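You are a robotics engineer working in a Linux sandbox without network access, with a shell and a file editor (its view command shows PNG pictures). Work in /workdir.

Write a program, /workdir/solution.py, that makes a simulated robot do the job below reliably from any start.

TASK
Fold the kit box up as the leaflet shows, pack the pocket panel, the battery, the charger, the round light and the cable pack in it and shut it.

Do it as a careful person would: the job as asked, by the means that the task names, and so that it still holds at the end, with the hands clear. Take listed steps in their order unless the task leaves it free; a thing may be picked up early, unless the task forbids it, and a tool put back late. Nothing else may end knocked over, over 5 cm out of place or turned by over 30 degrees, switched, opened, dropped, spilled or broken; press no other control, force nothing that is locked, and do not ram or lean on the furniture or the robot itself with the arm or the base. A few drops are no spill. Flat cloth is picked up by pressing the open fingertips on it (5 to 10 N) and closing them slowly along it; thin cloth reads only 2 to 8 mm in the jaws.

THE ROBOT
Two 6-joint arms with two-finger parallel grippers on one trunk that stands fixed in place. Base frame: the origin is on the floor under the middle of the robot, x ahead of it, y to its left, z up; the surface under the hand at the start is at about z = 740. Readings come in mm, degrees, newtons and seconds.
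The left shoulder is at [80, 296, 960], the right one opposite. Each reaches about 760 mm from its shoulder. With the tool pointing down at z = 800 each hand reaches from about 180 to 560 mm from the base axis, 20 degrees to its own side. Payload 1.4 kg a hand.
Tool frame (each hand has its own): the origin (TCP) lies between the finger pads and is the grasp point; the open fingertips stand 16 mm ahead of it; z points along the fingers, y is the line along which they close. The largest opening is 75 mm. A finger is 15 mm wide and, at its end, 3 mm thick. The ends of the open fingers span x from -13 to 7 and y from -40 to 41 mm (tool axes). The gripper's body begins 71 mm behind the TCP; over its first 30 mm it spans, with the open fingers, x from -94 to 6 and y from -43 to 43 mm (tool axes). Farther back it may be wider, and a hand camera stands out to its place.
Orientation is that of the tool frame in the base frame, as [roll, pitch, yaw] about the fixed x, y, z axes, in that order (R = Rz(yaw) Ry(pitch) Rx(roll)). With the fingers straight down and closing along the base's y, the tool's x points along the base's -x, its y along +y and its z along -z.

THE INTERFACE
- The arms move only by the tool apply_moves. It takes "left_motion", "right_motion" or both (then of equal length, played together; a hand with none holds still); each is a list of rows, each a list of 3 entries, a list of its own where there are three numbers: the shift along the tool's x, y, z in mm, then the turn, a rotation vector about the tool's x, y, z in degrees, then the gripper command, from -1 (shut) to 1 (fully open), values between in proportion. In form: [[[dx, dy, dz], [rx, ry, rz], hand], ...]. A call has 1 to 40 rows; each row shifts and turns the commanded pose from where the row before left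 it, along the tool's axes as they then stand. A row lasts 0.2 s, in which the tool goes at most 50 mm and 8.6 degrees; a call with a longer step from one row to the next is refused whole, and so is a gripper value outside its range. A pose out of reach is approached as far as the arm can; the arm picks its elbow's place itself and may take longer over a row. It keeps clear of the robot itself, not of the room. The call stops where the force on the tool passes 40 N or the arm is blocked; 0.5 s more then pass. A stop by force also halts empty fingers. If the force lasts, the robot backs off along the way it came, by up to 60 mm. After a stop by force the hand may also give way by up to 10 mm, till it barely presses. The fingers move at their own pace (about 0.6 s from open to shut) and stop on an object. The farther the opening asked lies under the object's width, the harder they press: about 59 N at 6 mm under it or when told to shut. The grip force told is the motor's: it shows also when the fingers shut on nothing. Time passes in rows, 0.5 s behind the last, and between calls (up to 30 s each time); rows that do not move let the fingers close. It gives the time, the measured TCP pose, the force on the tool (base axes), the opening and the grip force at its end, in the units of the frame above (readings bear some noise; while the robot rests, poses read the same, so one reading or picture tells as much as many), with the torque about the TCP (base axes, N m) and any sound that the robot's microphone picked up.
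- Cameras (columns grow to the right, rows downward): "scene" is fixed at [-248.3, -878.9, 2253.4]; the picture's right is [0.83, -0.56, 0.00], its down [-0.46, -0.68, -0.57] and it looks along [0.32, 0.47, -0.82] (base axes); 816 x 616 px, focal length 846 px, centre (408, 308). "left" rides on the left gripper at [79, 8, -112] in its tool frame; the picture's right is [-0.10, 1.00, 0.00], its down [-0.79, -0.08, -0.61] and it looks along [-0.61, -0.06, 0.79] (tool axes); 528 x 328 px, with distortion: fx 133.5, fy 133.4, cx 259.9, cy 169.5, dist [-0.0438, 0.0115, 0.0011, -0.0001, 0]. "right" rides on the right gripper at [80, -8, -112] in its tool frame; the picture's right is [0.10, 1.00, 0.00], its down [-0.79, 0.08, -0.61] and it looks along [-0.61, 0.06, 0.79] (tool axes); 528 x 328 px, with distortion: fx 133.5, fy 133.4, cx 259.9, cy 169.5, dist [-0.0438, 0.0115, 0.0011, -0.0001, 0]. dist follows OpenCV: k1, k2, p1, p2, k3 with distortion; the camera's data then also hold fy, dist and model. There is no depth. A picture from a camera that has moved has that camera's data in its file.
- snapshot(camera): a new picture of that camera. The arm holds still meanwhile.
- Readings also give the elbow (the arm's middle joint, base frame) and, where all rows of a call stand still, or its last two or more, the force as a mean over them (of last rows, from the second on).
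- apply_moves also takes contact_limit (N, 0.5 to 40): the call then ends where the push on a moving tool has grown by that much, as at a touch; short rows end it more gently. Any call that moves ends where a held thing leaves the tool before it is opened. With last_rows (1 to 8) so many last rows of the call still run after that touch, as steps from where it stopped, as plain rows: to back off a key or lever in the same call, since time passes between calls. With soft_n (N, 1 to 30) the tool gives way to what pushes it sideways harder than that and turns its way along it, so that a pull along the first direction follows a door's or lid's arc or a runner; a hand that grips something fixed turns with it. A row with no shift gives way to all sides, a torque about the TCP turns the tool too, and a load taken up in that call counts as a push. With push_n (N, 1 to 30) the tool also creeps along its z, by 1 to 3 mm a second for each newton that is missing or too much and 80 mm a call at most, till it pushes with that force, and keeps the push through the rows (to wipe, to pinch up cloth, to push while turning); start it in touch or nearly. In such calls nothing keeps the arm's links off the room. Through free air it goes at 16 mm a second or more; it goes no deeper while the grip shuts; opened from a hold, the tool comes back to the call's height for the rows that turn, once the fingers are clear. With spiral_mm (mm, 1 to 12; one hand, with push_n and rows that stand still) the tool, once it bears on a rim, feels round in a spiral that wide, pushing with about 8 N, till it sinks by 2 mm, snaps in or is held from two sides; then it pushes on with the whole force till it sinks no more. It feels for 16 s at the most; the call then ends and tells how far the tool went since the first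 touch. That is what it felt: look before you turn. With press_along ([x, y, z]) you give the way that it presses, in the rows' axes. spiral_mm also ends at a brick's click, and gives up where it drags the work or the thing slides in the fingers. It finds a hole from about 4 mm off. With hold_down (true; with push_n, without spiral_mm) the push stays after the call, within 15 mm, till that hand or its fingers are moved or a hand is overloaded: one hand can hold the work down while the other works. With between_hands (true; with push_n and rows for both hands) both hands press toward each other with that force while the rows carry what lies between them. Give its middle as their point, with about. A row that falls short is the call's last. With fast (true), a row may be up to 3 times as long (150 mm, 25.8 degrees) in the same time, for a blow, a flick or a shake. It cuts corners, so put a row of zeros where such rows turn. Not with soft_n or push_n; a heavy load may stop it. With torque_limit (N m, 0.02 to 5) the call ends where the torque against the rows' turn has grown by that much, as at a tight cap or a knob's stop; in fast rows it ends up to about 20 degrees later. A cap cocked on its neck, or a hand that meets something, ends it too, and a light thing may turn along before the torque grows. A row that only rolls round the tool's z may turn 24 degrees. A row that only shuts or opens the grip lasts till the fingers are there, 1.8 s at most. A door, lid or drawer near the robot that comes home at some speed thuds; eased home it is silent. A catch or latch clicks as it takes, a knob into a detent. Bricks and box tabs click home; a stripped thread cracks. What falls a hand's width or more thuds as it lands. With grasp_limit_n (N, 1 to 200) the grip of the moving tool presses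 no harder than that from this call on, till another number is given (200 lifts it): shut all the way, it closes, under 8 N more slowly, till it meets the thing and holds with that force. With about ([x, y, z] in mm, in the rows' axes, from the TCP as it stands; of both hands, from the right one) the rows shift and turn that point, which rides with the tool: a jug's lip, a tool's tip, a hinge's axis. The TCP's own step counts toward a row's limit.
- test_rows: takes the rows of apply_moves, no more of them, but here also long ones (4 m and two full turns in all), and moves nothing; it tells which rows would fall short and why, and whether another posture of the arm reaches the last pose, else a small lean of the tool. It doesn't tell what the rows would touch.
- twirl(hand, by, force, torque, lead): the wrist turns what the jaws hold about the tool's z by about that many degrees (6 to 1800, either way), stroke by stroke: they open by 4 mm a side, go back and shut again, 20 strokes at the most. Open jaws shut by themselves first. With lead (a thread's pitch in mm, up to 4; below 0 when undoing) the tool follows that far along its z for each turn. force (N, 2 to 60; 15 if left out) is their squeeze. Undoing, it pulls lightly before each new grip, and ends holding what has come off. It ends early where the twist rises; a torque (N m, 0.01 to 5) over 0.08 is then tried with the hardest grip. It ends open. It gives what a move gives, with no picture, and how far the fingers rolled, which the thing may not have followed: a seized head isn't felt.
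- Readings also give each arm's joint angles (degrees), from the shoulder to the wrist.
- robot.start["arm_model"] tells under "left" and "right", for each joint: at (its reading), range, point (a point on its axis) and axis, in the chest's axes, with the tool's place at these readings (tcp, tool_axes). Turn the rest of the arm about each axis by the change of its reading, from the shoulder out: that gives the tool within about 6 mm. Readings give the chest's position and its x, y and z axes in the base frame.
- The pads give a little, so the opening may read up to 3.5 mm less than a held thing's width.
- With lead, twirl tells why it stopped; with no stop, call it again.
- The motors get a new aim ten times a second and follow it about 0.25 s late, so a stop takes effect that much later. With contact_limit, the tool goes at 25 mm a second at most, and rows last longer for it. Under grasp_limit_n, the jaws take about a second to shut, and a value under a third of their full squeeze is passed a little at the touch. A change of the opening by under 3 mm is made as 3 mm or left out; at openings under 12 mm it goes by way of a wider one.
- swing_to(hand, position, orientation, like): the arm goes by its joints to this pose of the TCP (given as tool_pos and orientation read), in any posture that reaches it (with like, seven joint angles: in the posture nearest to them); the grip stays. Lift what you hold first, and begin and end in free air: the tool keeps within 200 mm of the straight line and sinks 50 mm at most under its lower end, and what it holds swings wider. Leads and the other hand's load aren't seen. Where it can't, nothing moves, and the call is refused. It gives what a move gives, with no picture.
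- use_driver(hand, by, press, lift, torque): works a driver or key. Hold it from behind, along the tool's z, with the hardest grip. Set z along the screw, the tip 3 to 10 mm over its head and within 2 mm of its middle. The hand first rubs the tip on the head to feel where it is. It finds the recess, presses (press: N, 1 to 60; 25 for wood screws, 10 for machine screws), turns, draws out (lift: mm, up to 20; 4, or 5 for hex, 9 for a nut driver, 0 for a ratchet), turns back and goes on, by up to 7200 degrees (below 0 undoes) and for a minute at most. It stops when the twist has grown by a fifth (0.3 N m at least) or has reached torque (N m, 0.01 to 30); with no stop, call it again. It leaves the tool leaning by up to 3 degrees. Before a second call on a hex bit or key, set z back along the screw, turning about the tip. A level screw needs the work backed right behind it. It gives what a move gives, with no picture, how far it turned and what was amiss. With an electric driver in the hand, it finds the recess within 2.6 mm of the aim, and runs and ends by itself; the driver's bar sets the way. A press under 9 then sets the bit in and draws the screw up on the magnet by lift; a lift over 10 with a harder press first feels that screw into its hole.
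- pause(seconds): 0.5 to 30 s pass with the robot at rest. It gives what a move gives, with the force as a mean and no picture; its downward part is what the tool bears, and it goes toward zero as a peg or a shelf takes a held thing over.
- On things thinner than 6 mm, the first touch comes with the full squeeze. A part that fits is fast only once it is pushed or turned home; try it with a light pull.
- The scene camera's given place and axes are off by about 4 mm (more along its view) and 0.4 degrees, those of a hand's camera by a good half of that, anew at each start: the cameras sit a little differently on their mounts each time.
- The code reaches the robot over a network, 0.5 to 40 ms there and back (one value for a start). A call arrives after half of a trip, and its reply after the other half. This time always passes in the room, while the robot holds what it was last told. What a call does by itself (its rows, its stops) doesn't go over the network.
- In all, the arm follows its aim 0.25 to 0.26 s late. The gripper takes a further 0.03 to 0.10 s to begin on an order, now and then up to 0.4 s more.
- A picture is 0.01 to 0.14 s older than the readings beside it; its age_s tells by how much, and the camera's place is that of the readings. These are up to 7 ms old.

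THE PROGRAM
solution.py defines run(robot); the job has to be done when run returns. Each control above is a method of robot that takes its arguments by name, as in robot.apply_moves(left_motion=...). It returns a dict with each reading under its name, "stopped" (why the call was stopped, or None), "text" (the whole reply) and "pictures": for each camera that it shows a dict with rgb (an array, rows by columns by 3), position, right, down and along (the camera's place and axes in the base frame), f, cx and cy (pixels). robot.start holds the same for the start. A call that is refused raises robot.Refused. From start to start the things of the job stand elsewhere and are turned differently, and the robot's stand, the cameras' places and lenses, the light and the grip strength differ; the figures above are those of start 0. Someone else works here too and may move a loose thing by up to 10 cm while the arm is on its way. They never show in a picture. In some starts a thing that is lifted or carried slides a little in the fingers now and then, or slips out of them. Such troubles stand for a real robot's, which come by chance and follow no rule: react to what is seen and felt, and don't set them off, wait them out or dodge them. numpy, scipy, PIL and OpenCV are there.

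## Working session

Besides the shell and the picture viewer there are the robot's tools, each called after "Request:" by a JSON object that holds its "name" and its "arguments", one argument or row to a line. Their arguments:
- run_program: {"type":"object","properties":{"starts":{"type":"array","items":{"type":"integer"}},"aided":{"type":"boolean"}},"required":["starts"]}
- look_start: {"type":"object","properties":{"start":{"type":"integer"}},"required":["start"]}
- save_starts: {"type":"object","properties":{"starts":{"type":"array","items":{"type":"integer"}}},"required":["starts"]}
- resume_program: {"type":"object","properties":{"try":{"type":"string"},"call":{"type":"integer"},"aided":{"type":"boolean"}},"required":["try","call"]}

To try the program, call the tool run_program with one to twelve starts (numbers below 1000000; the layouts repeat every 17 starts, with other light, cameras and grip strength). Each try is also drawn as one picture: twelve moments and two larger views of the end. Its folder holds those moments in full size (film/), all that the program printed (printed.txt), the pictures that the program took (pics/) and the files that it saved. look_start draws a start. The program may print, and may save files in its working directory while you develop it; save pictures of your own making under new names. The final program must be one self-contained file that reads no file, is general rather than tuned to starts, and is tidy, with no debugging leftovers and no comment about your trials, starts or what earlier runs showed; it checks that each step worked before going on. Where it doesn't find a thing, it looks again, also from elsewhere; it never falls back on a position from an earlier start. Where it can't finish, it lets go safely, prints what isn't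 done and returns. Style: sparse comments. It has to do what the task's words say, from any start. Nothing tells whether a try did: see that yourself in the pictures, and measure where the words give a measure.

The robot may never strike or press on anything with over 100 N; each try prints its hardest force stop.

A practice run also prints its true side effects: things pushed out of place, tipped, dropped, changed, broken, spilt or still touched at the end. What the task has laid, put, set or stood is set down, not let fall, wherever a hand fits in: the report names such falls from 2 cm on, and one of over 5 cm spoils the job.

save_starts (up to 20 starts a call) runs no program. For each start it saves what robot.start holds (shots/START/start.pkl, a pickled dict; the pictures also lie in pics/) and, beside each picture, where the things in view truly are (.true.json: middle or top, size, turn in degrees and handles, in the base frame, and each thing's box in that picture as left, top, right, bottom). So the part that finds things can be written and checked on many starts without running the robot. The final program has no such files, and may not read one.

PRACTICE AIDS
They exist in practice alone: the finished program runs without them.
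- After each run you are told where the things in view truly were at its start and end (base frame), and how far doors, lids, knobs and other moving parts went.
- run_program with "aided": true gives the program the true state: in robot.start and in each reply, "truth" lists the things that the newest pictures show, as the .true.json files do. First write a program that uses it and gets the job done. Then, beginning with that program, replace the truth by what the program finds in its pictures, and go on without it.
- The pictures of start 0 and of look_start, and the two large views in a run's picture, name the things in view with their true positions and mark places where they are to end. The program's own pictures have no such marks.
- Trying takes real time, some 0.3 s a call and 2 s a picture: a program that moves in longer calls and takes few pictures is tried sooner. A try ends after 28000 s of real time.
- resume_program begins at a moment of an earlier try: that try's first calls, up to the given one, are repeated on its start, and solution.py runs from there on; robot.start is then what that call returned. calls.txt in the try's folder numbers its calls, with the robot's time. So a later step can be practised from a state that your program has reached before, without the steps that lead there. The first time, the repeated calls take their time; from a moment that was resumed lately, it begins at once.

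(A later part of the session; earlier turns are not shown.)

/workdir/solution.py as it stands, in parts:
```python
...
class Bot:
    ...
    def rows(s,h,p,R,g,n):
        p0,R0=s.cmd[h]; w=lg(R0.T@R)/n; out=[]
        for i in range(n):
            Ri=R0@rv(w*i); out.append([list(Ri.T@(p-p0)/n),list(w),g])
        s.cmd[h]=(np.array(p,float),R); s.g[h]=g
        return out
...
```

```bash
cd /workdir; ls -R runs | head -80; cut -c1-1500 runs/002_start13/printed.txt; cat runs/002_start13/calls.txt | cut -c1-300
```

```text
runs:
002_start13

runs/002_start13:
calls.txt
film
film.png
pics
printed.txt
solution.py

runs/002_start13/film:
00_0s.png
01_3s.png
02_6s.png
03_6s.png
04_9s.png
05_11s.png
06_12s.png
07_15s.png
08_16s.png
09_16s.png
10_21s.png
11_21s.png

runs/002_start13/pics:
000_left.json
000_left.png
000_right.json
000_right.png
000_scene.json
000_scene.png
002_scene.json
002_scene.png
005_right.json
005_right.png
006_left.json
006_left.png
007_scene.json
007_scene.png
009_right.json
009_right.png
010_left.json
010_left.png
011_scene.json
011_scene.png
013_scene.json
013_scene.png
015_scene.json
015_scene.png
017_scene.json
017_scene.png
019_scene.json
019_scene.png
021_scene.json
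021_scene.png
dt 1.3839735984802246 [] None
left cmd [ 400.  200. 1000.] got [384.7 189.2 997.6] [13.9  0.1 -0.2] [-2.7, -1.4, 0.2] [-7.8, 34.3, 0.0, 87.1, 88.2, 16.0, -30.4]
right cmd [ 380. -100. 1000.] got [369.8 -98.2 994.5] [ 0.2 -0.2 -0.1] [-4.1, -2.1, -2.4] [29.7, 31.8, 0.0, 60.4, 87.5, 89.9, 29.7]
clock: 2.8
left_tool_pos: [384.7, 189.2, 997.6]
left_orientation: [-103.9, -0.1, 179.8]
left_ft_force: [-2.7, -1.4, 0.2]
left_torque: [0.04, -0.04, 0.01]
left_grip_width: 74.9
left_finger_force: 0.0
left_joint angles: [-7.8, 34.3, 0.0, 87.1, 88.2, 16.0, -30.4]
left_elbow: [227.0, 323.0, 1177.8]
left hand out of reach, approached as far as the arm can: row 11 (row 11: joint 4 at its end (1 is at the shoulder); short by 9.0 mm and 6.0 degrees)
right_tool_pos: [369.8, -98.2, 994.5]
right_orientation: [179.8, 0.2, 179.9]
right_ft_force: [-4.1, -2.1, -2.4]
right_torque: [0.03, -0.03, -0.05]
right_grip_width: 74.9
right_finger_force: 0.1
right_joint angles: [29.7, 31.8, 0.0, 60.4, 87.5, 89.9, 29.7]
right_elbow: [197.9, -221.1, 1184.0]
left joints allow a turn about the tool's z of: [80.0, -150.0]
right joints allow a turn about the tool's z of: [90.0, 0.0]
chest position: [0.0, -0.0, 960.0]
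chest axes: [[1.0, 0.0, 0.0], [0.0, 1.0, 0.0], [0.0, 0.0, 1.0]]
['stopped', 'text', 'clock', 'left_tool_pos', 'left_orientation', 'left_ft_force', 'left_torque', 'left_grip_width', 'left_finger_force', 'left_joint angles', 'left_elbow', 'left hand out of reach, approached as far as the arm can', 'right_tool_pos', 'right_orientation', 'right_ft_force', 'right_torque', 'right_grip_width', 'right_finger_force', 'right_joint angles', 'right_elbow', "left joints allow a turn about the tool's z of", "right joints allow a turn about the tool's z of", 'chest position', 'chest axes', 'truth', 'pictures']
0.8771710395812988 taken ['stopped', 'text', 'taken', 'truth', 'pictures']
[{'name': 'kit box', 'centre': [500.0, 67.0, 741.0], 'size': [203.0, 183.0, 3.0], 'yaw': 172.0, 'tilt': 0, 'foot_top_z': [740.0, 743.0]}, {'name': 'pocket panel', 'centre': [602.0, -424.0, 748.0], 'size': [52.0, 110.0, 16.0], 'yaw': 95.0, 'tilt': 0, 'foot_top_z': [740.0, 756.0]}, {'name': 'kit box inside', 'top': [500.0, 65.0, 743.0], 'size': [176.0, 146.0], 'yaw': 172.0}, {'name': 'battery', 'centre': [470.0, -425.0, 749.0], 'size': [38.0, 68.0, 19.0], 'yaw': -147.0, 'tilt': 0, 'foot_top_z': [740.0, 759.0]}, {'name': 'charger', 'centre': [350.0, 321.0, 749.0], 'size': [40.0, 56.0, 18.0], 'yaw': -130.0, 'tilt': 0, 'foot_top_z': [740.0, 758.0]}, {'name': 'round light', 'centre': [443.0, 339.0, 749.0], 'size': [48.0, 48.0, 18.0], 'yaw': 95.0, 'tilt': 0, 'foot_top_z': [740.0, 758.0]}, {'name': 'cable pack', 'centre': [547.0, 397.0, 749.0], 'size': [36.0, 60.0, 18.0], 'yaw': -67.0, 'tilt': 0, 'foot_top_z': [740.0, 758.0]}, {'name': 'kit box right front ear', 'centre': [390.0, 201.0, 741.0], 'handles': [[397.0, 223.0, 741.0]], 'moves': 'turns', 'axis': [0.99, -0.14, 0.0], 'pivot': [385.0, 172.0, 741.0], 'now':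 -0.0, 'shut_open': [90.0, 0.0]}, {'name': 'kit box right lid wing', 'centre': [351.0, -149.0, 741.0], 'handles': [[333.0, -159.0, 741.0]], 'moves': 'turns', 'axis': [0.14, 0.99, 0.0], 'pivot': [372.0, -149.0, 741.0], 'now': 0.0, 'shut_open': [90.0, 0.0]}, {'name': 'kit box right back ear', 'centre': [357.0, -32.0, 741.0], 'handles': [[358.0, -55.0, 741.0]], 'moves': 'turns',
{'stopped': None, 'text': 'left hand would fall short: row 1 (row 1: the arm would meet the other arm; short by 46.0 mm and 0.0 degrees; no clear posture reaches the last pose from here; it does with the tool turned by [-15.0, 0.0, 0.0] degrees about the base axes)', 'left hand would fall short': 'row 1 (row 1: the arm would meet the other arm; short by 46.0 mm and 0.0 degrees; no clear posture reaches the last pose from here; it does with the tool turned by [-15.0, 0.0, 0.0] degrees about the base axes)', 'truth': [{'name': 'kit box', 'centre': [500.0, 67.0, 741.0], 'size': [203.0, 183.0, 3.0], 'yaw': 172.0, 'tilt': 0, 'foot_top_z': [740.0, 743.0]}, {'name': 'pocket panel', 'centre': [602.0, -424.0, 748.0], 'size': [52.0, 110.0, 16.0], 'yaw': 95.0, 'tilt': 0, 'foot_top_z': [740.0, 756.0]}, {'name': 'kit box inside', 'top': [500.0, 65.0, 743.0], 'size': [176.0, 146.0], 'yaw': 172.0}, {'name': 'battery', 'centre': [470.0, -425.0, 749.0], 'size': [38.0, 68.0, 19.0], 'yaw': -147.0, 'tilt': 0, 'foot_top_z': [740.0, 759.0]}, {'name': 'charger', 'centre': [350.0, 321.0, 749.0], 'size': [40.0, 56.0, 18.0], 'yaw': -130.0, 'tilt': 0, 'foot_top_z': [740.0, 758.0]}, {'name': 'round light', 'centre': [443.0, 339.0, 749.0], 'size': [48.0, 48.0, 18.0], 'yaw': 95.0, 'tilt': 0, 'foot_top_z': [740.0, 758.0]}, {'name': 'cable pack', 'centre': [547.0, 397.0, 749.0], 'size': [36.0, 60.0, 18.0], 'yaw': -67.0, 'tilt': 0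, 'foot_top_z': [740.0, 758.0]}, {'name': 'kit box right front ear', 'centre': 
dt 1.5951454639434814 [] None
left cmd [400.  60. 900.] got [384.8  76.2 866.9] [13.3 -0.2 -0.2] [-3.5, 4.2, -0.2] [35.5, 46.8, 0.0, 65.7, 75.1, 100.9, 36.0]
right cmd [400. -60. 900.] got [392.5 -56.1 894.9] [-0.3 -0.1  0. ] [-0.4, -0.5, 0.2] [14.9, 24.2, 0.0, 119.2, 19.7, 42.5, 112.4]
dt 1.4695611000061035 [] None
left cmd [400.  60. 900.] got [385.3  76.1 865.9] [13.5 -0.1  0. ] [-0.5, -0.2, -1.1] [35.5, 47.3, 0.0, 65.2, 75.4, 101.0, 36.2]
right cmd [400. -60. 900.] got [389.3 -56.8 895.2] [  0.6  39.8 -85.4] [-2.9, -1.1, -0.1] [22.2, 57.2, 0.0, 51.1, 87.3, 57.0, 16.2]
dt 1.3591225147247314 [] None
left cmd [ 400.  520. 1100.] got [384.6 247.5 998.4] [13.4 -0.1  0.1] [-0.3, -0.2, -0.6] [13.9, 25.6, 0.0, 70.0, 87.6, 103.0, 14.4]
dt 0.5213046073913574 [] None
left cmd [ 400.  560. 1150.] got [385.1 248.9 999.3] [-30.8  -0.3   0. ] [-2.3, 0.4, -0.7] [14.0, 25.7, 0.0, 69.8, 87.8, 103.9, 14.5]
dt 1.9592678546905518 [] None
left cmd [ 400.  560. 1150.] got [383.6 249.3 998. ] [-30.6  -0.1  -0.4] [-2.2, 1.3, -1.2] [8.7, 12.8, 0.0, 84.9, 84.2, 104.3, 98.7]
dt 0.5665662288665771 [] None
left cmd [ 400.  560. 1150.] got [383.6 250.  998. ] [-30.6  -0.1  -0.2] [1.1, 0.0, 1.3] [8.6, 12.8, 0.0, 84.9, 84.2, 104.3, 98.7]
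dt 1.9896125793457031 [] None
left cmd [ 400.  560. 1150.] got [382.8 249.3 997.1] [-30.4  -0.2  -0.1] [-0.4, 0.4, -0.5] [21.5, 21.7, 0.0, 78.4, 85.2, 103.7, -47.9]
1 2.8 s apply_moves
2 2.8 s snapshot
3 2.9 s test_rows
4 6.0 s apply_moves
5 6.0 s snapshot
6 6.0 s snapshot
7 6.0 s snapshot
8 9.0 s apply_moves
9 9.0 s snapshot
10 9.0 s snapshot
11 9.0 s snapshot
12 11.1 s apply_moves
13 11.2 s snapshot
14 11.9 s apply_moves
15 11.9 s snapshot
16 14.8 s apply_moves
17 14.8 s snapshot
18 16.0 s apply_moves
19 16.0 s snapshot
20 20.7 s apply_moves
21 20.8 s snapshot
```

View /workdir/runs/002_start13/film.png

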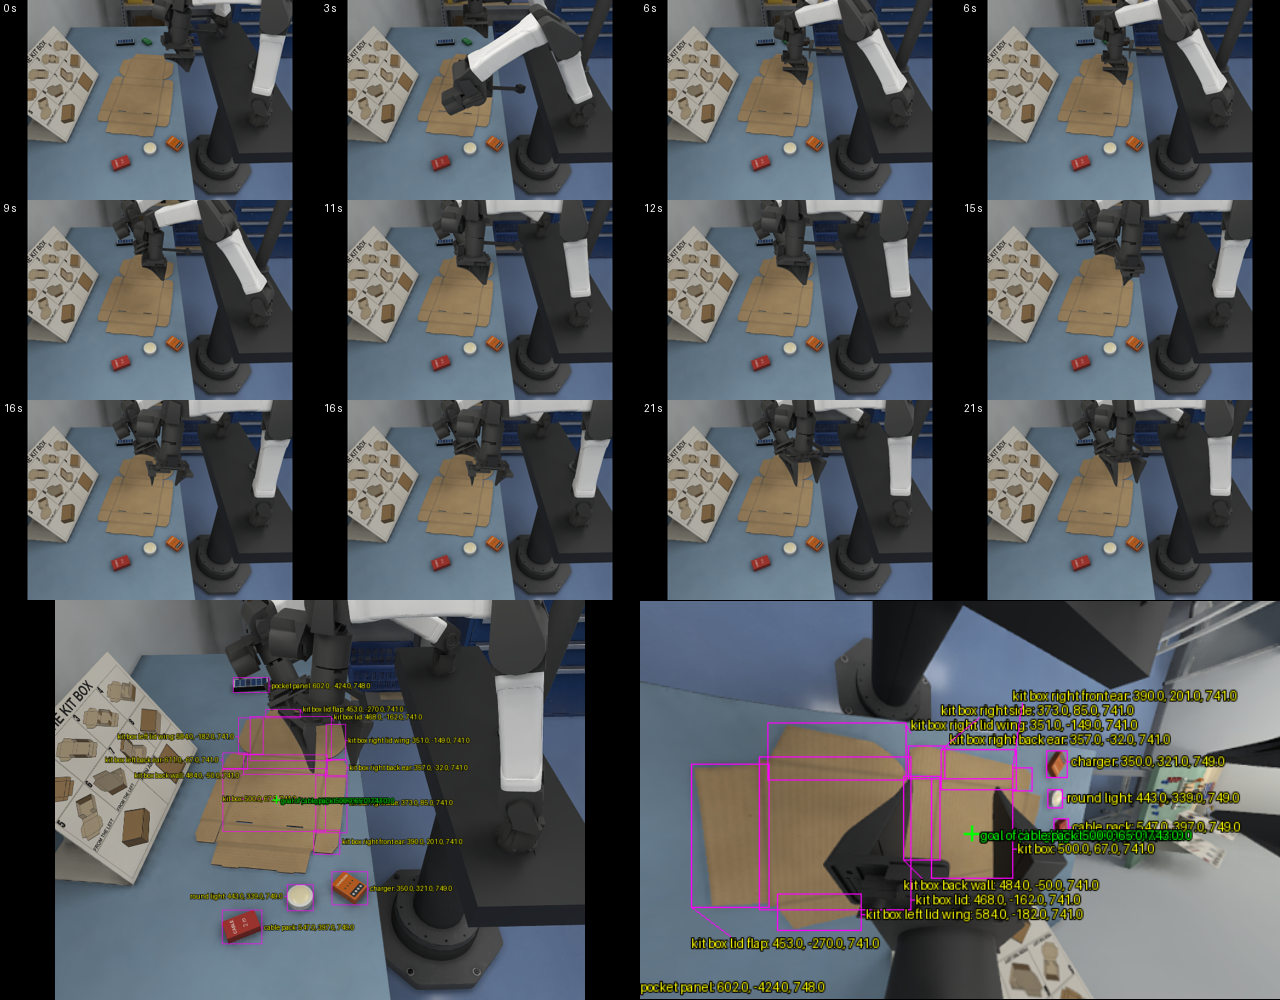

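```bash
cd /workdir; cat > mont.py <<'E'
import sys,cv2,numpy as np,glob
# mont.py out cols scale files...
out,cols,sc=sys.argv[1],int(sys.argv[2]),float(sys.argv[3])
ims=[]
for f in sys.argv[4:]:
    crop=None
    if ':' in f: f,c=f.split(':'); crop=list(map(int,c.split(',')))
    im=cv2.imread(f)
    if crop: im=im[crop[1]:crop[3],crop[0]:crop[2]]
    im=cv2.resize(im,None,fx=sc,fy=sc,interpolation=cv2.INTER_CUBIC if sc>1 else cv2.INTER_AREA)
    im=(255*(im/255.)**.7).astype('u1')
    cv2.putText(im,f.split('/')[-1][:-4],(3,14),0,.5,(0,255,255),1)
    ims.append(im)
H=max(i.shape[0] for i in ims);W=max(i.shape[1] for i in ims)
o=np.zeros((H*((len(ims)+cols-1)//cols),W*cols,3),'u1')
for k,i in enumerate(ims): o[k//cols*H:k//cols*H+i.shape[0],k%cols*W:k%cols*W+i.shape[1]]=i
cv2.imwrite(out,o)
E
P=runs/002_start13/pics; python3 mont.py tmp/o.png 2 1.5 $P/005_right.png $P/006_left.png $P/009_right.png $P/010_left.png; python3 mont.py tmp/o2.png 3 2.5 $P/{000,007,011,013,017,021}_scene.png:320,60,540,300
```

```text
(no output)
```

View /workdir/tmp/o.png

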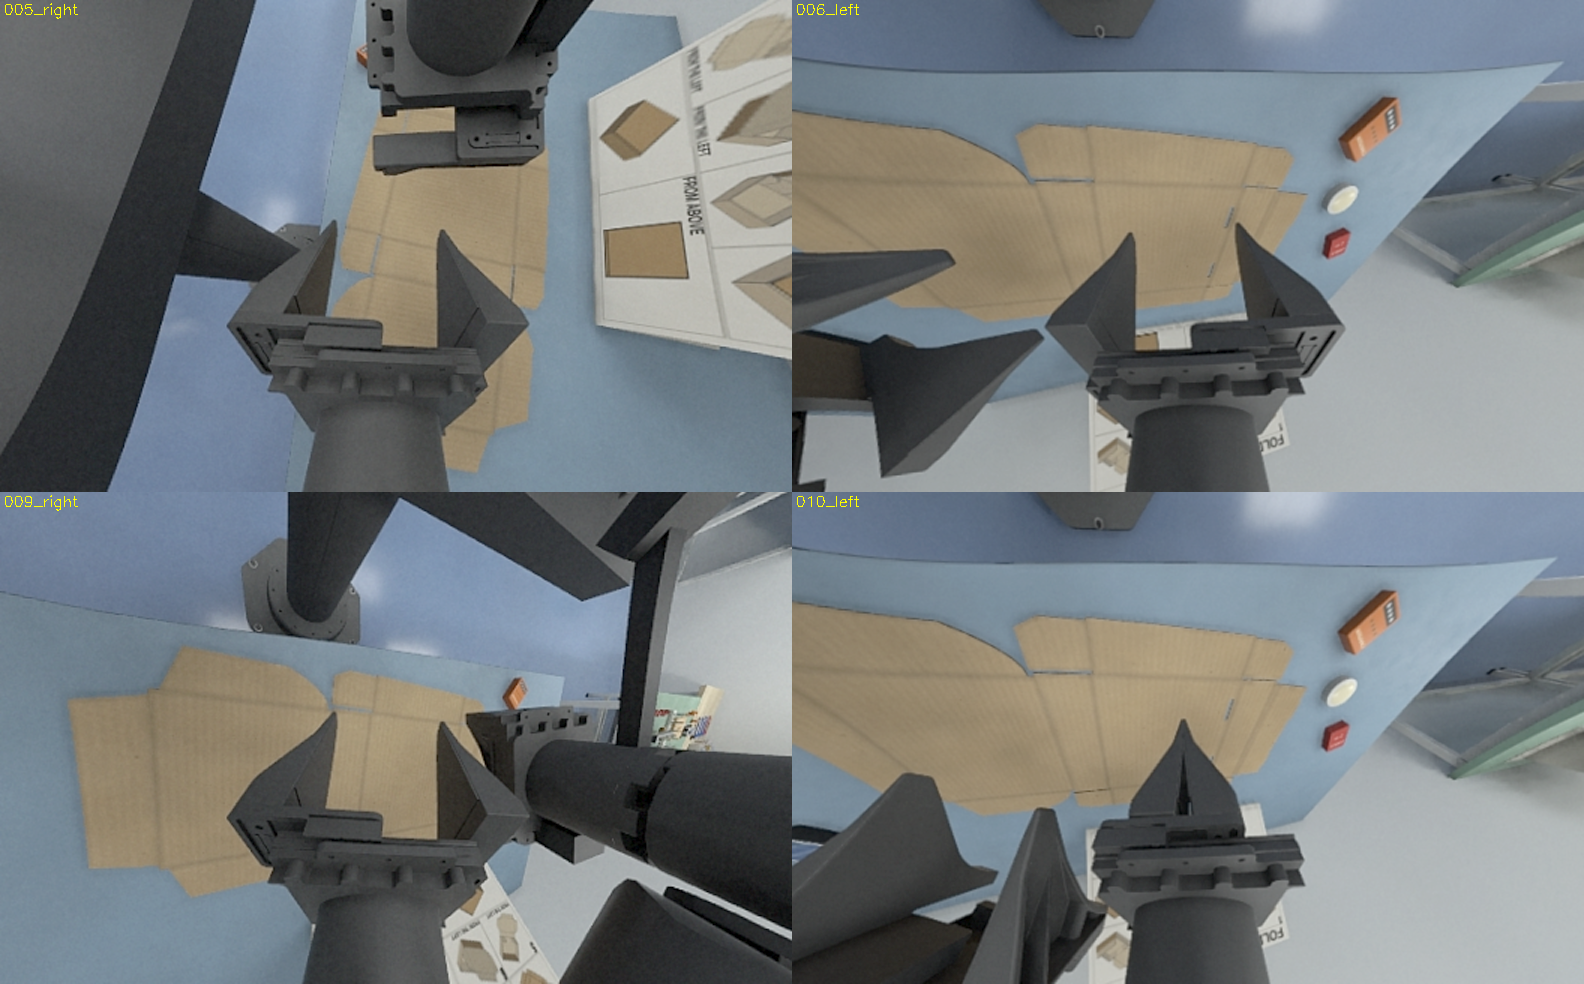

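View /workdir/tmp/o2.png

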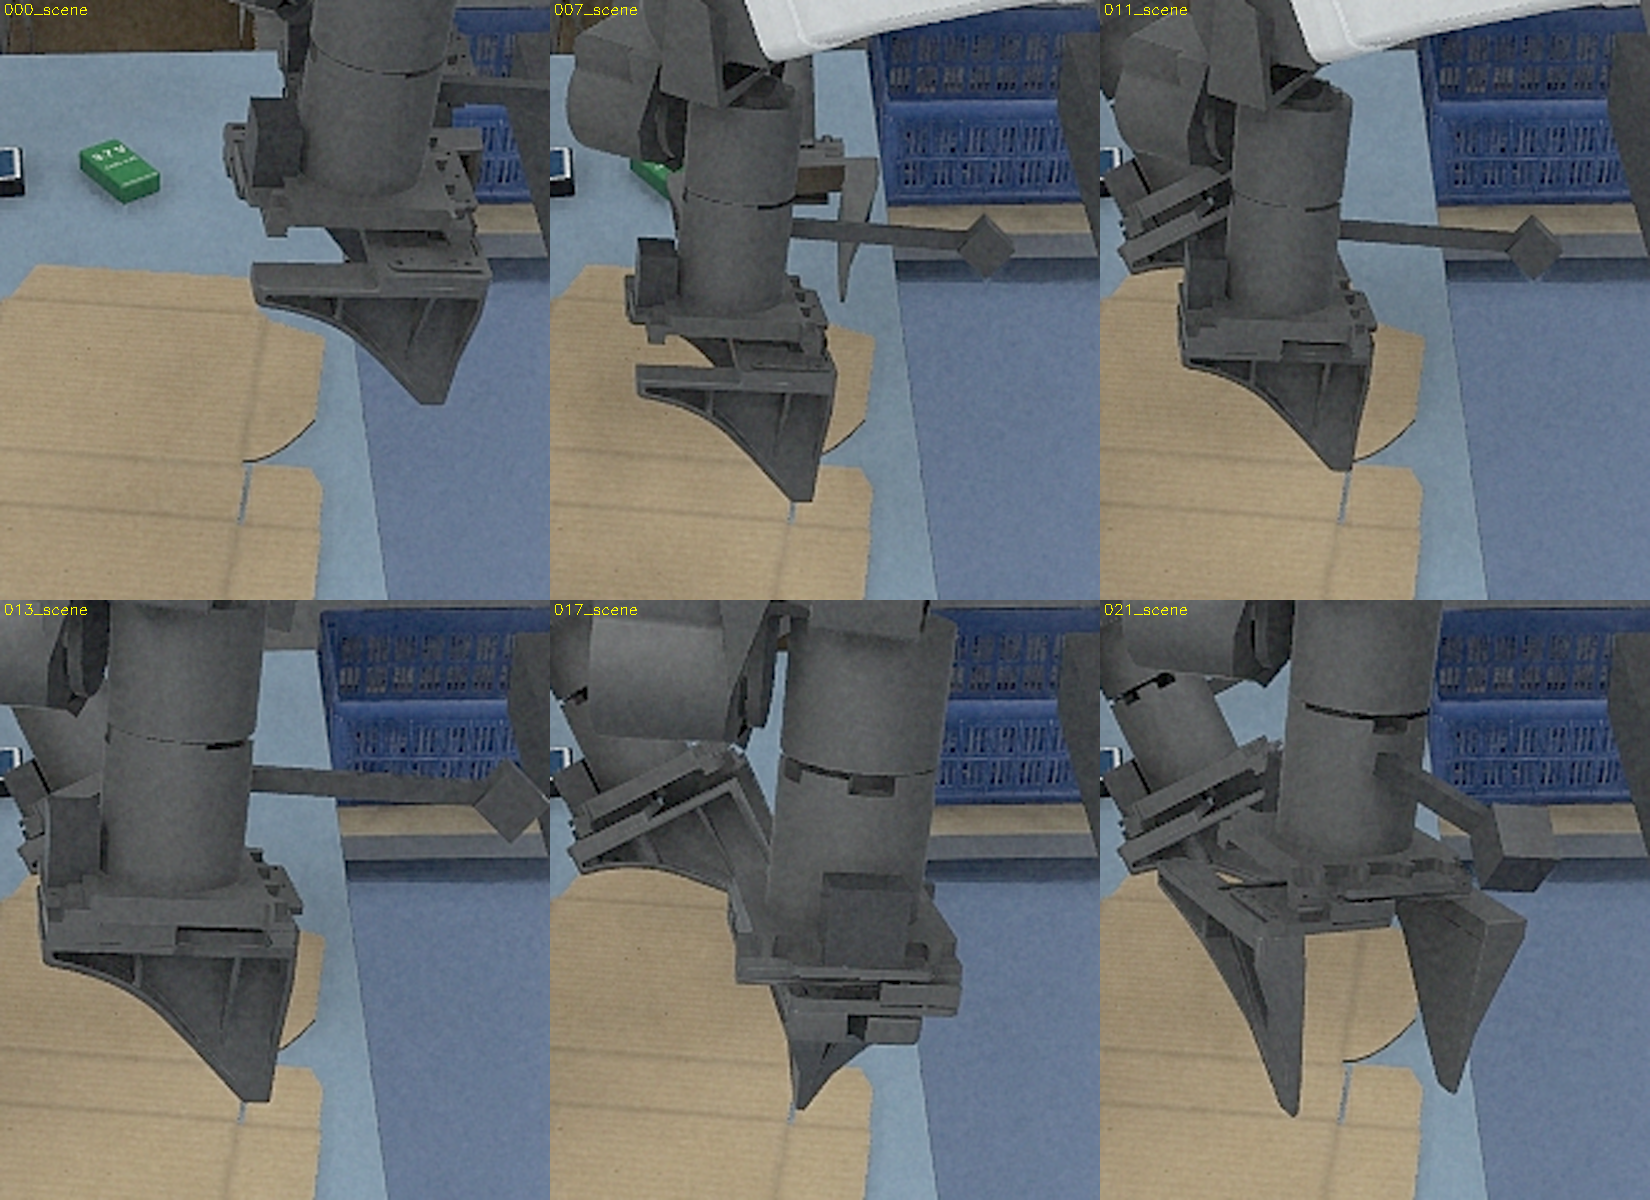

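```bash
cd /workdir; cat > tmp/k.py <<'E'
import pickle,numpy as np
from scipy.spatial.transform import Rotation as Rot
np.set_printoptions(precision=2,suppress=True,linewidth=200)
for s in [0,1,4,13]:
  st=pickle.load(open(f'shots/{s}/start.pkl','rb'))
  for h in ['left','right']:
    m=st['arm_model'][h]
    q=np.array([0,0,0,90,90,90,0.])
    R=np.eye(3);t=np.zeros(3);out=[]
    for i in range(7):
        a=np.array(m['axis'][i]);p=np.array(m['point'][i])
        out.append(np.r_[R@p+t,R@a])
        if i==2: continue
        Ri=Rot.from_rotvec(a/np.linalg.norm(a)*(q[i]-m['at'][i]),degrees=True).as_matrix()
        t=t+R@(p-Ri@p);R=R@Ri
    print(s,h);print(np.array(out)[[0,1,3,4,5,6]]);print(R@m['tcp']+t,(R@np.array(m['tool_axes']).T).ravel()*57.3)
    p=st['pictures'][h];Rt=Rot.from_euler('xyz',st[h+'_orientation'],degrees=True).as_matrix()
    print(Rt.T@(p['position']-st[h+'_tool_pos']),100*Rt.T@p['right'],100*Rt.T@p['along'],p['f'],p['fy'],p['cx'],p['cy'],p['dist']*100)
E
python3 tmp/k.py
```

```text
0 left
[[ 60.   300.   -40.9    0.     0.    -1.  ]
 [ 79.97 300.02   0.    -0.     1.     0.  ]
 [ 80.04 299.98 264.06  -0.     1.    -0.  ]
 [325.03 299.96 323.98  -0.     1.    -0.  ]
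 [364.57 300.01 249.99   1.     0.    -0.  ]
 [324.99 299.98 214.68   0.     0.     1.  ]]
[280.99 300.03  83.74] [-57.3   -0.01  -0.    -0.01  57.3   -0.01  -0.    -0.01 -57.3 ]
[  80.5     7.78 -111.99] [-9.67 99.53 -0.01] [-60.72  -5.89  79.24] 133.5 133.4 259.9 169.5 [-4.38  1.15  0.11 -0.01  0.  ]
0 right
[[  60.   -300.    -40.9     0.      0.      1.  ]
 [  80.05 -299.98    0.      0.      1.      0.  ]
 [  80.01 -299.97  263.95    0.      1.      0.  ]
 [ 325.03 -299.95  323.95    0.      1.     -0.  ]
 [ 364.51 -300.07  250.03   -1.      0.      0.  ]
 [ 325.04 -299.99  214.74   -0.      0.     -1.  ]]
[ 280.98 -300.01   83.66] [-57.3   0.   -0.    0.   57.3   0.    0.    0.  -57.3]
[  79.61   -8.31 -112.08] [ 9.9  99.51  0.09] [-60.79   5.98  79.18] 133.5 133.4 259.9 169.5 [-4.38  1.15  0.11 -0.01  0.  ]
1 left
[[ 60.   300.   -40.9    0.     0.    -1.  ]
 [ 80.05 299.99   0.     0.     1.     0.  ]
 [ 79.99 300.   263.99   0.     1.    -0.  ]
 [324.97 299.98 323.97   0.     1.     0.  ]
 [364.53 299.96 249.98   1.    -0.     0.  ]
 [325.   299.97 214.67  -0.     0.     1.  ]]
[281.02 300.03  83.72] [-57.3    0.01   0.01   0.01  57.3   -0.    -0.01  -0.   -57.3 ]
[  79.79    7.71 -112.01] [-9.72 99.53 -0.03] [-60.71  -5.9   79.24] 133.5 133.4 259.9 169.5 [-4.38  1.15  0.11 -0.01  0.  ]
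1 right
[[  60.   -300.    -40.9     0.      0.      1.  ]
 [  80.02 -300.02   -0.     -0.      1.      0.  ]
 [  80.02 -299.94  264.03   -0.      1.     -0.  ]
 [ 325.   -299.97  324.03   -0.      1.     -0.  ]
 [ 364.47 -299.96  249.99   -1.     -0.      0.  ]
 [ 325.   -299.93  214.73   -0.      0.     -1.  ]]
[ 280.99 -299.98   83.72] [-57.3    0.    -0.01   0.    57.3    0.     0.     0.   -57.3 ]
[  79.09   -8.21 -112.11] [ 9.8  99.52 -0.13] [-60.81   6.08  79.16] 133.5 133.4 259.9 169.5 [-4.38  1.15  0.11 -0.01  0.  ]
4 left
[[ 60.   300.   -40.9    0.     0.    -1.  ]
 [ 80.05 299.99   0.    -0.     1.     0.  ]
 [ 79.99 299.99 264.    -0.     1.    -0.  ]
 [325.01 300.   324.06  -0.     1.    -0.  ]
 [364.44 299.99 249.99   1.     0.     0.  ]
 [324.98 300.07 214.76  -0.     0.     1.  ]]
[281.   299.98  83.75] [-57.3  -0.    0.   -0.   57.3  -0.   -0.   -0.  -57.3]
[  80.18    7.96 -111.73] [-9.55 99.54  0.06] [-60.83  -5.88  79.15] 133.5 133.4 259.9 169.5 [-4.38  1.15  0.11 -0.01  0.  ]
4 right
[[  60.   -300.    -40.9     0.      0.      1.  ]
 [  79.99 -299.92    0.      0.      1.      0.  ]
 [  80.03 -299.96  264.03    0.      1.      0.  ]
 [ 325.06 -299.93  323.96    0.      1.      0.  ]
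 [ 364.52 -299.97  249.99   -1.      0.      0.  ]
 [ 324.99 -300.    214.66   -0.      0.     -1.  ]]
[ 281.03 -300.03   83.68] [-57.3   -0.    -0.01  -0.    57.3    0.     0.     0.   -57.3 ]
[  79.42   -8.67 -112.03] [ 9.96 99.5  -0.1 ] [-60.83   6.17  79.12] 133.5 133.4 259.9 169.5 [-4.38  1.15  0.11 -0.01  0.  ]
13 left
[[ 60.   300.   -40.9    0.     0.    -1.  ]
 [ 80.02 299.96   0.    -0.     1.     0.  ]
 [ 80.01 300.03 263.97  -0.     1.     0.  ]
 [324.95 299.96 324.05  -0.     1.     0.  ]
 [364.44 300.   249.99   1.     0.     0.  ]
 [325.02 300.04 214.75  -0.     0.     1.  ]]
[281.02 300.04  83.68] [-57.3    0.     0.01   0.01  57.3   -0.    -0.01  -0.   -57.3 ]
[  79.99    7.4  -112.47] [-9.89 99.51  0.07] [-60.84  -6.1   79.13] 133.5 133.4 259.9 169.5 [-4.38  1.15  0.11 -0.01  0.  ]
13 right
[[  60.   -300.    -40.9     0.      0.      1.  ]
 [  80.01 -299.95    0.      0.      1.      0.  ]
 [  80.02 -299.98  263.95    0.      1.      0.  ]
 [ 324.98 -299.98  324.01    0.      1.      0.  ]
 [ 364.53 -300.03  250.01   -1.      0.     -0.  ]
 [ 324.98 -300.    214.71    0.      0.     -1.  ]]
[ 280.97 -300.     83.65] [-57.3   -0.     0.     0.    57.3    0.    -0.01   0.   -57.3 ]
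[  78.81   -8.08 -111.91] [ 9.77 99.53  0.05] [-60.98   5.95  79.05] 133.5 133.4 259.9 169.5 [-4.38  1.15  0.11 -0.01  0.  ]
```

```bash
cd /workdir; cat > src/kin.py <<'E'
import numpy as np
import cv2
from scipy.spatial.transform import Rotation

HANDS = ('left', 'right')
SIDE = {'left': 1, 'right': -1}
TABLE = 740.0
DOWN = np.diag([-1.0, 1.0, -1.0])
EX, EY, EZ = np.eye(3)


def rot(v):
    return cv2.Rodrigues(np.radians(np.asarray(v, float)))[0]


def rotvec(R):
    return Rotation.from_matrix(R).as_rotvec(degrees=True)


def rx(a):
    return rot((a, 0, 0))


def ry(a):
    return rot((0, a, 0))


def rz(a):
    return rot((0, 0, a))


def frame(R=None, p=(0, 0, 0)):
    T = np.eye(4)
    if R is not None:
        T[:3, :3] = R
    T[:3, 3] = p
    return T


def inv(T):
    return frame(T[:3, :3].T, -T[:3, :3].T @ T[:3, 3])


def apply(T, p):
    return np.asarray(p, float) @ T[:3, :3].T + T[:3, 3]


def unit(v):
    return np.asarray(v, float) / np.linalg.norm(v)


def wrap(a):
    return (a + 180) % 360 - 180


def sind(a):
    return np.sin(np.radians(a))


def cosd(a):
    return np.cos(np.radians(a))


def atan2d(y, x):
    return np.degrees(np.arctan2(y, x))


# Joints: base yaw, shoulder, elbow, wrist pitch, wrist yaw, roll; the same signs for both arms.
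Q_LOW = np.array([-140, -88, 2, -88, -88, -118.0])
Q_HIGH = np.array([140, 118, 175, 88, 88, 118.0])
WRIST_TO_TCP = np.array([44, 0, 166.3])


def joints_of(reply, hand):
    q, s = reply[hand + '_joint angles'], SIDE[hand]
    return np.array([-s * q[0], q[1], q[3], q[4], s * (q[5] - 90), s * q[6]])


def chain(hand, q):
    """Tool pose, and a point and an axis for each joint."""
    R1 = rz(q[0])
    p1 = np.array([60, 300 * SIDE[hand], 960.0])
    p2 = p1 + R1[:, 0] * 20
    p3 = p2 + R1 @ ry(q[1])[:, 2] * 264
    p4 = p3 + R1 @ ry(q[1] + q[2] - 90) @ (245, 0, 60)
    R4 = R1 @ ry(q[1] + q[2] + q[3] - 180)
    p5 = p4 - R4[:, 2] * 74
    R5 = R4 @ rx(q[4])
    R = R5 @ rz(q[5]) @ DOWN
    points = np.array([p1, p2, p3, p4, p5, p5])
    axes = np.array([EZ, R1[:, 1], R1[:, 1], R1[:, 1], R4[:, 0], R5[:, 2]])
    return frame(R, p5 + R @ WRIST_TO_TCP), points, axes


def fk(hand, q):
    return chain(hand, q)[0]


def jacobian(hand, q):
    """TCP shift (mm) and turn (degrees) for one degree of each joint."""
    T, points, axes = chain(hand, q)
    return np.vstack([np.radians(np.cross(axes, T[:3, 3] - points)).T, axes.T])


def ik(hand, T):
    """Joints for a tool pose, and the margin in degrees to the nearest limit."""
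    w = T[:3, 3] - T[:3, :3] @ WRIST_TO_TCP - (60, 300 * SIDE[hand], 960)
    yaw = atan2d(w[1], w[0])
    M = rz(-yaw) @ T[:3, :3] @ DOWN
    pitch = atan2d(M[0, 2], M[2, 2])
    side = -np.degrees(np.arcsin(np.clip(M[1, 2], -1, 1)))
    roll = atan2d(M[1, 0], M[1, 1])
    r = np.hypot(w[0], w[1]) - 20 + 74 * sind(pitch)
    z = w[2] + 74 * cosd(pitch)
    d, a, b = np.hypot(r, z), 264.0, np.hypot(245, 60)
    bend = np.degrees(np.arccos(np.clip((d * d - a * a - b * b) / (2 * a * b), -1, 1)))
    shoulder = atan2d(r, z) - atan2d(b * sind(bend), a + b * cosd(bend))
    elbow = bend + atan2d(60, 245)
    q = np.array([yaw, shoulder, elbow, pitch + 180 - shoulder - elbow, side, roll])
    margin = min((q - Q_LOW).min(), (Q_HIGH - q).min(), (a + b - d - 4) / 3)
    return q, margin


def read_pose(reply, hand):
    R = Rotation.from_euler('xyz', reply[hand + '_orientation'], degrees=True).as_matrix()
    return frame(R, reply[hand + '_tool_pos'])


def between(A, B, t):
    R = A[:3, :3] @ rot(rotvec(A[:3, :3].T @ B[:3, :3]) * t)
    return frame(R, A[:3, 3] * (1 - t) + B[:3, 3] * t)


def gap(A, B):
    return np.linalg.norm(A[:3, 3] - B[:3, 3]), np.linalg.norm(rotvec(A[:3, :3].T @ B[:3, :3]))
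E
cat > src/logr.py <<'E'


import pickle, time
np.set_printoptions(precision=1, suppress=True, linewidth=200)
class Logged:
    def __init__(s, robot):
        s.r = robot; s.start = robot.start; s.Refused = robot.Refused
        s.log = [('start', {}, s.strip(robot.start))]; s.n = 0; s.t0 = time.time()
        s.truth = {t['name']: t for t in robot.start.get('truth', [])}; s.fresh = set(s.truth)
    def strip(s, r):
        r = dict(r); r['pictures'] = {k: {a: b for a, b in v.items() if a != 'rgb'} for k, v in r.get('pictures', {}).items()}
        return r
    def __getattr__(s, name):
        def f(**kw):
            r = getattr(s.r, name)(**kw); s.n += 1
            s.log.append((name, kw, s.strip(r)))
            s.fresh = set()
            for t in r.get('truth', []): s.truth[t['name']] = t; s.fresh.add(t['name'])
            return r
        return f
    def save(s):
        pickle.dump(s.log, open('log.pkl', 'wb')); print('real', round(time.time() - s.t0), 'cpu', round(time.process_time()))
    def state(s):
        if not s.truth: return ''
        b = s.truth['kit box']
        return f"#{s.n} box {b['centre']} {b['yaw']} t{b['tilt']} " + ' '.join(''.join(w[0] for w in n.split()[2:]).replace('bw','BW').replace('fw','FW') + f"={s.truth[n]['now']:.0f}" for n in sorted(s.fresh) if 'now' in s.truth[n] and abs(s.truth[n]['now']) > .4)
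E
cat src/kin.py src/logr.py > solution.py; cat >> solution.py <<'E'

class Bot:
    def __init__(s,robot):
        s.r=robot; s.last=robot.start
        s.cmd={h:read_pose(s.last,h) for h in HANDS}
    def go(s,g=1,step=30,**T):
        n=1
        for h in T:
            d,a=gap(s.cmd[h],T[h]); n=max(n,int(np.ceil(max(d/step,a/7))))
        kw={}
        for h in T:
            q0,q1=ik(h,s.cmd[h])[0],ik(h,T[h])[0]; rows=[]
            for i in range(1,n+1):
                N=fk(h,q0+(q1-q0)*i/n); D=inv(s.cmd[h])@N; s.cmd[h]=N
                rows.append([D[:3,3].tolist(),rotvec(D[:3,:3]).tolist(),g])
            kw[h+'_motion']=rows
        s.last=s.r.apply_moves(**kw,fast=True)
        s.r.log[-1][2]['cmd']={h:s.cmd[h].copy() for h in HANDS}
        if 'reach' in s.last['text'] or s.last['stopped']:
            print([l for l in s.last['text'].split('\n') if 'reach' in l],s.last['stopped'])
def run(robot):
    robot=Logged(robot)
    try: main(robot)
    finally: robot.save()
def main(robot):
    b=Bot(robot); rng=np.random.default_rng(0)
    park={h:frame(DOWN,(280,SIDE[h]*450,960)) for h in HANDS}
    b.go(**park); robot.snapshot(camera='scene')
    c=np.array(robot.truth['kit box']['centre'])
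    for h in HANDS:
        k=0
        while k<22:
            R=rot([-SIDE[h]*rng.uniform(-15,45),rng.uniform(-35,15),0])@rz(rng.uniform(-150,150))@DOWN
            T=frame(R,c+[rng.uniform(-130,50),rng.uniform(-200,100),rng.uniform(60,130)])
            if ik(h,T)[1]<6: continue
            k+=1
            b.go(g=-1 if k%2 else 1,**{h:T}); b.go(g=-1 if k%2 else 1,**{h:T}); robot.snapshot(camera=h)
        for i in range(3):
          for sg in (1,1,1,1,1,-1,-1,-1,-1,-1,-1,-1,-1):
            T=frame(None,np.eye(3)[i]*2*sg)@T; b.go(**{h:T})
        b.go(**{h:park[h]})
E
```

```text
(no output)
```

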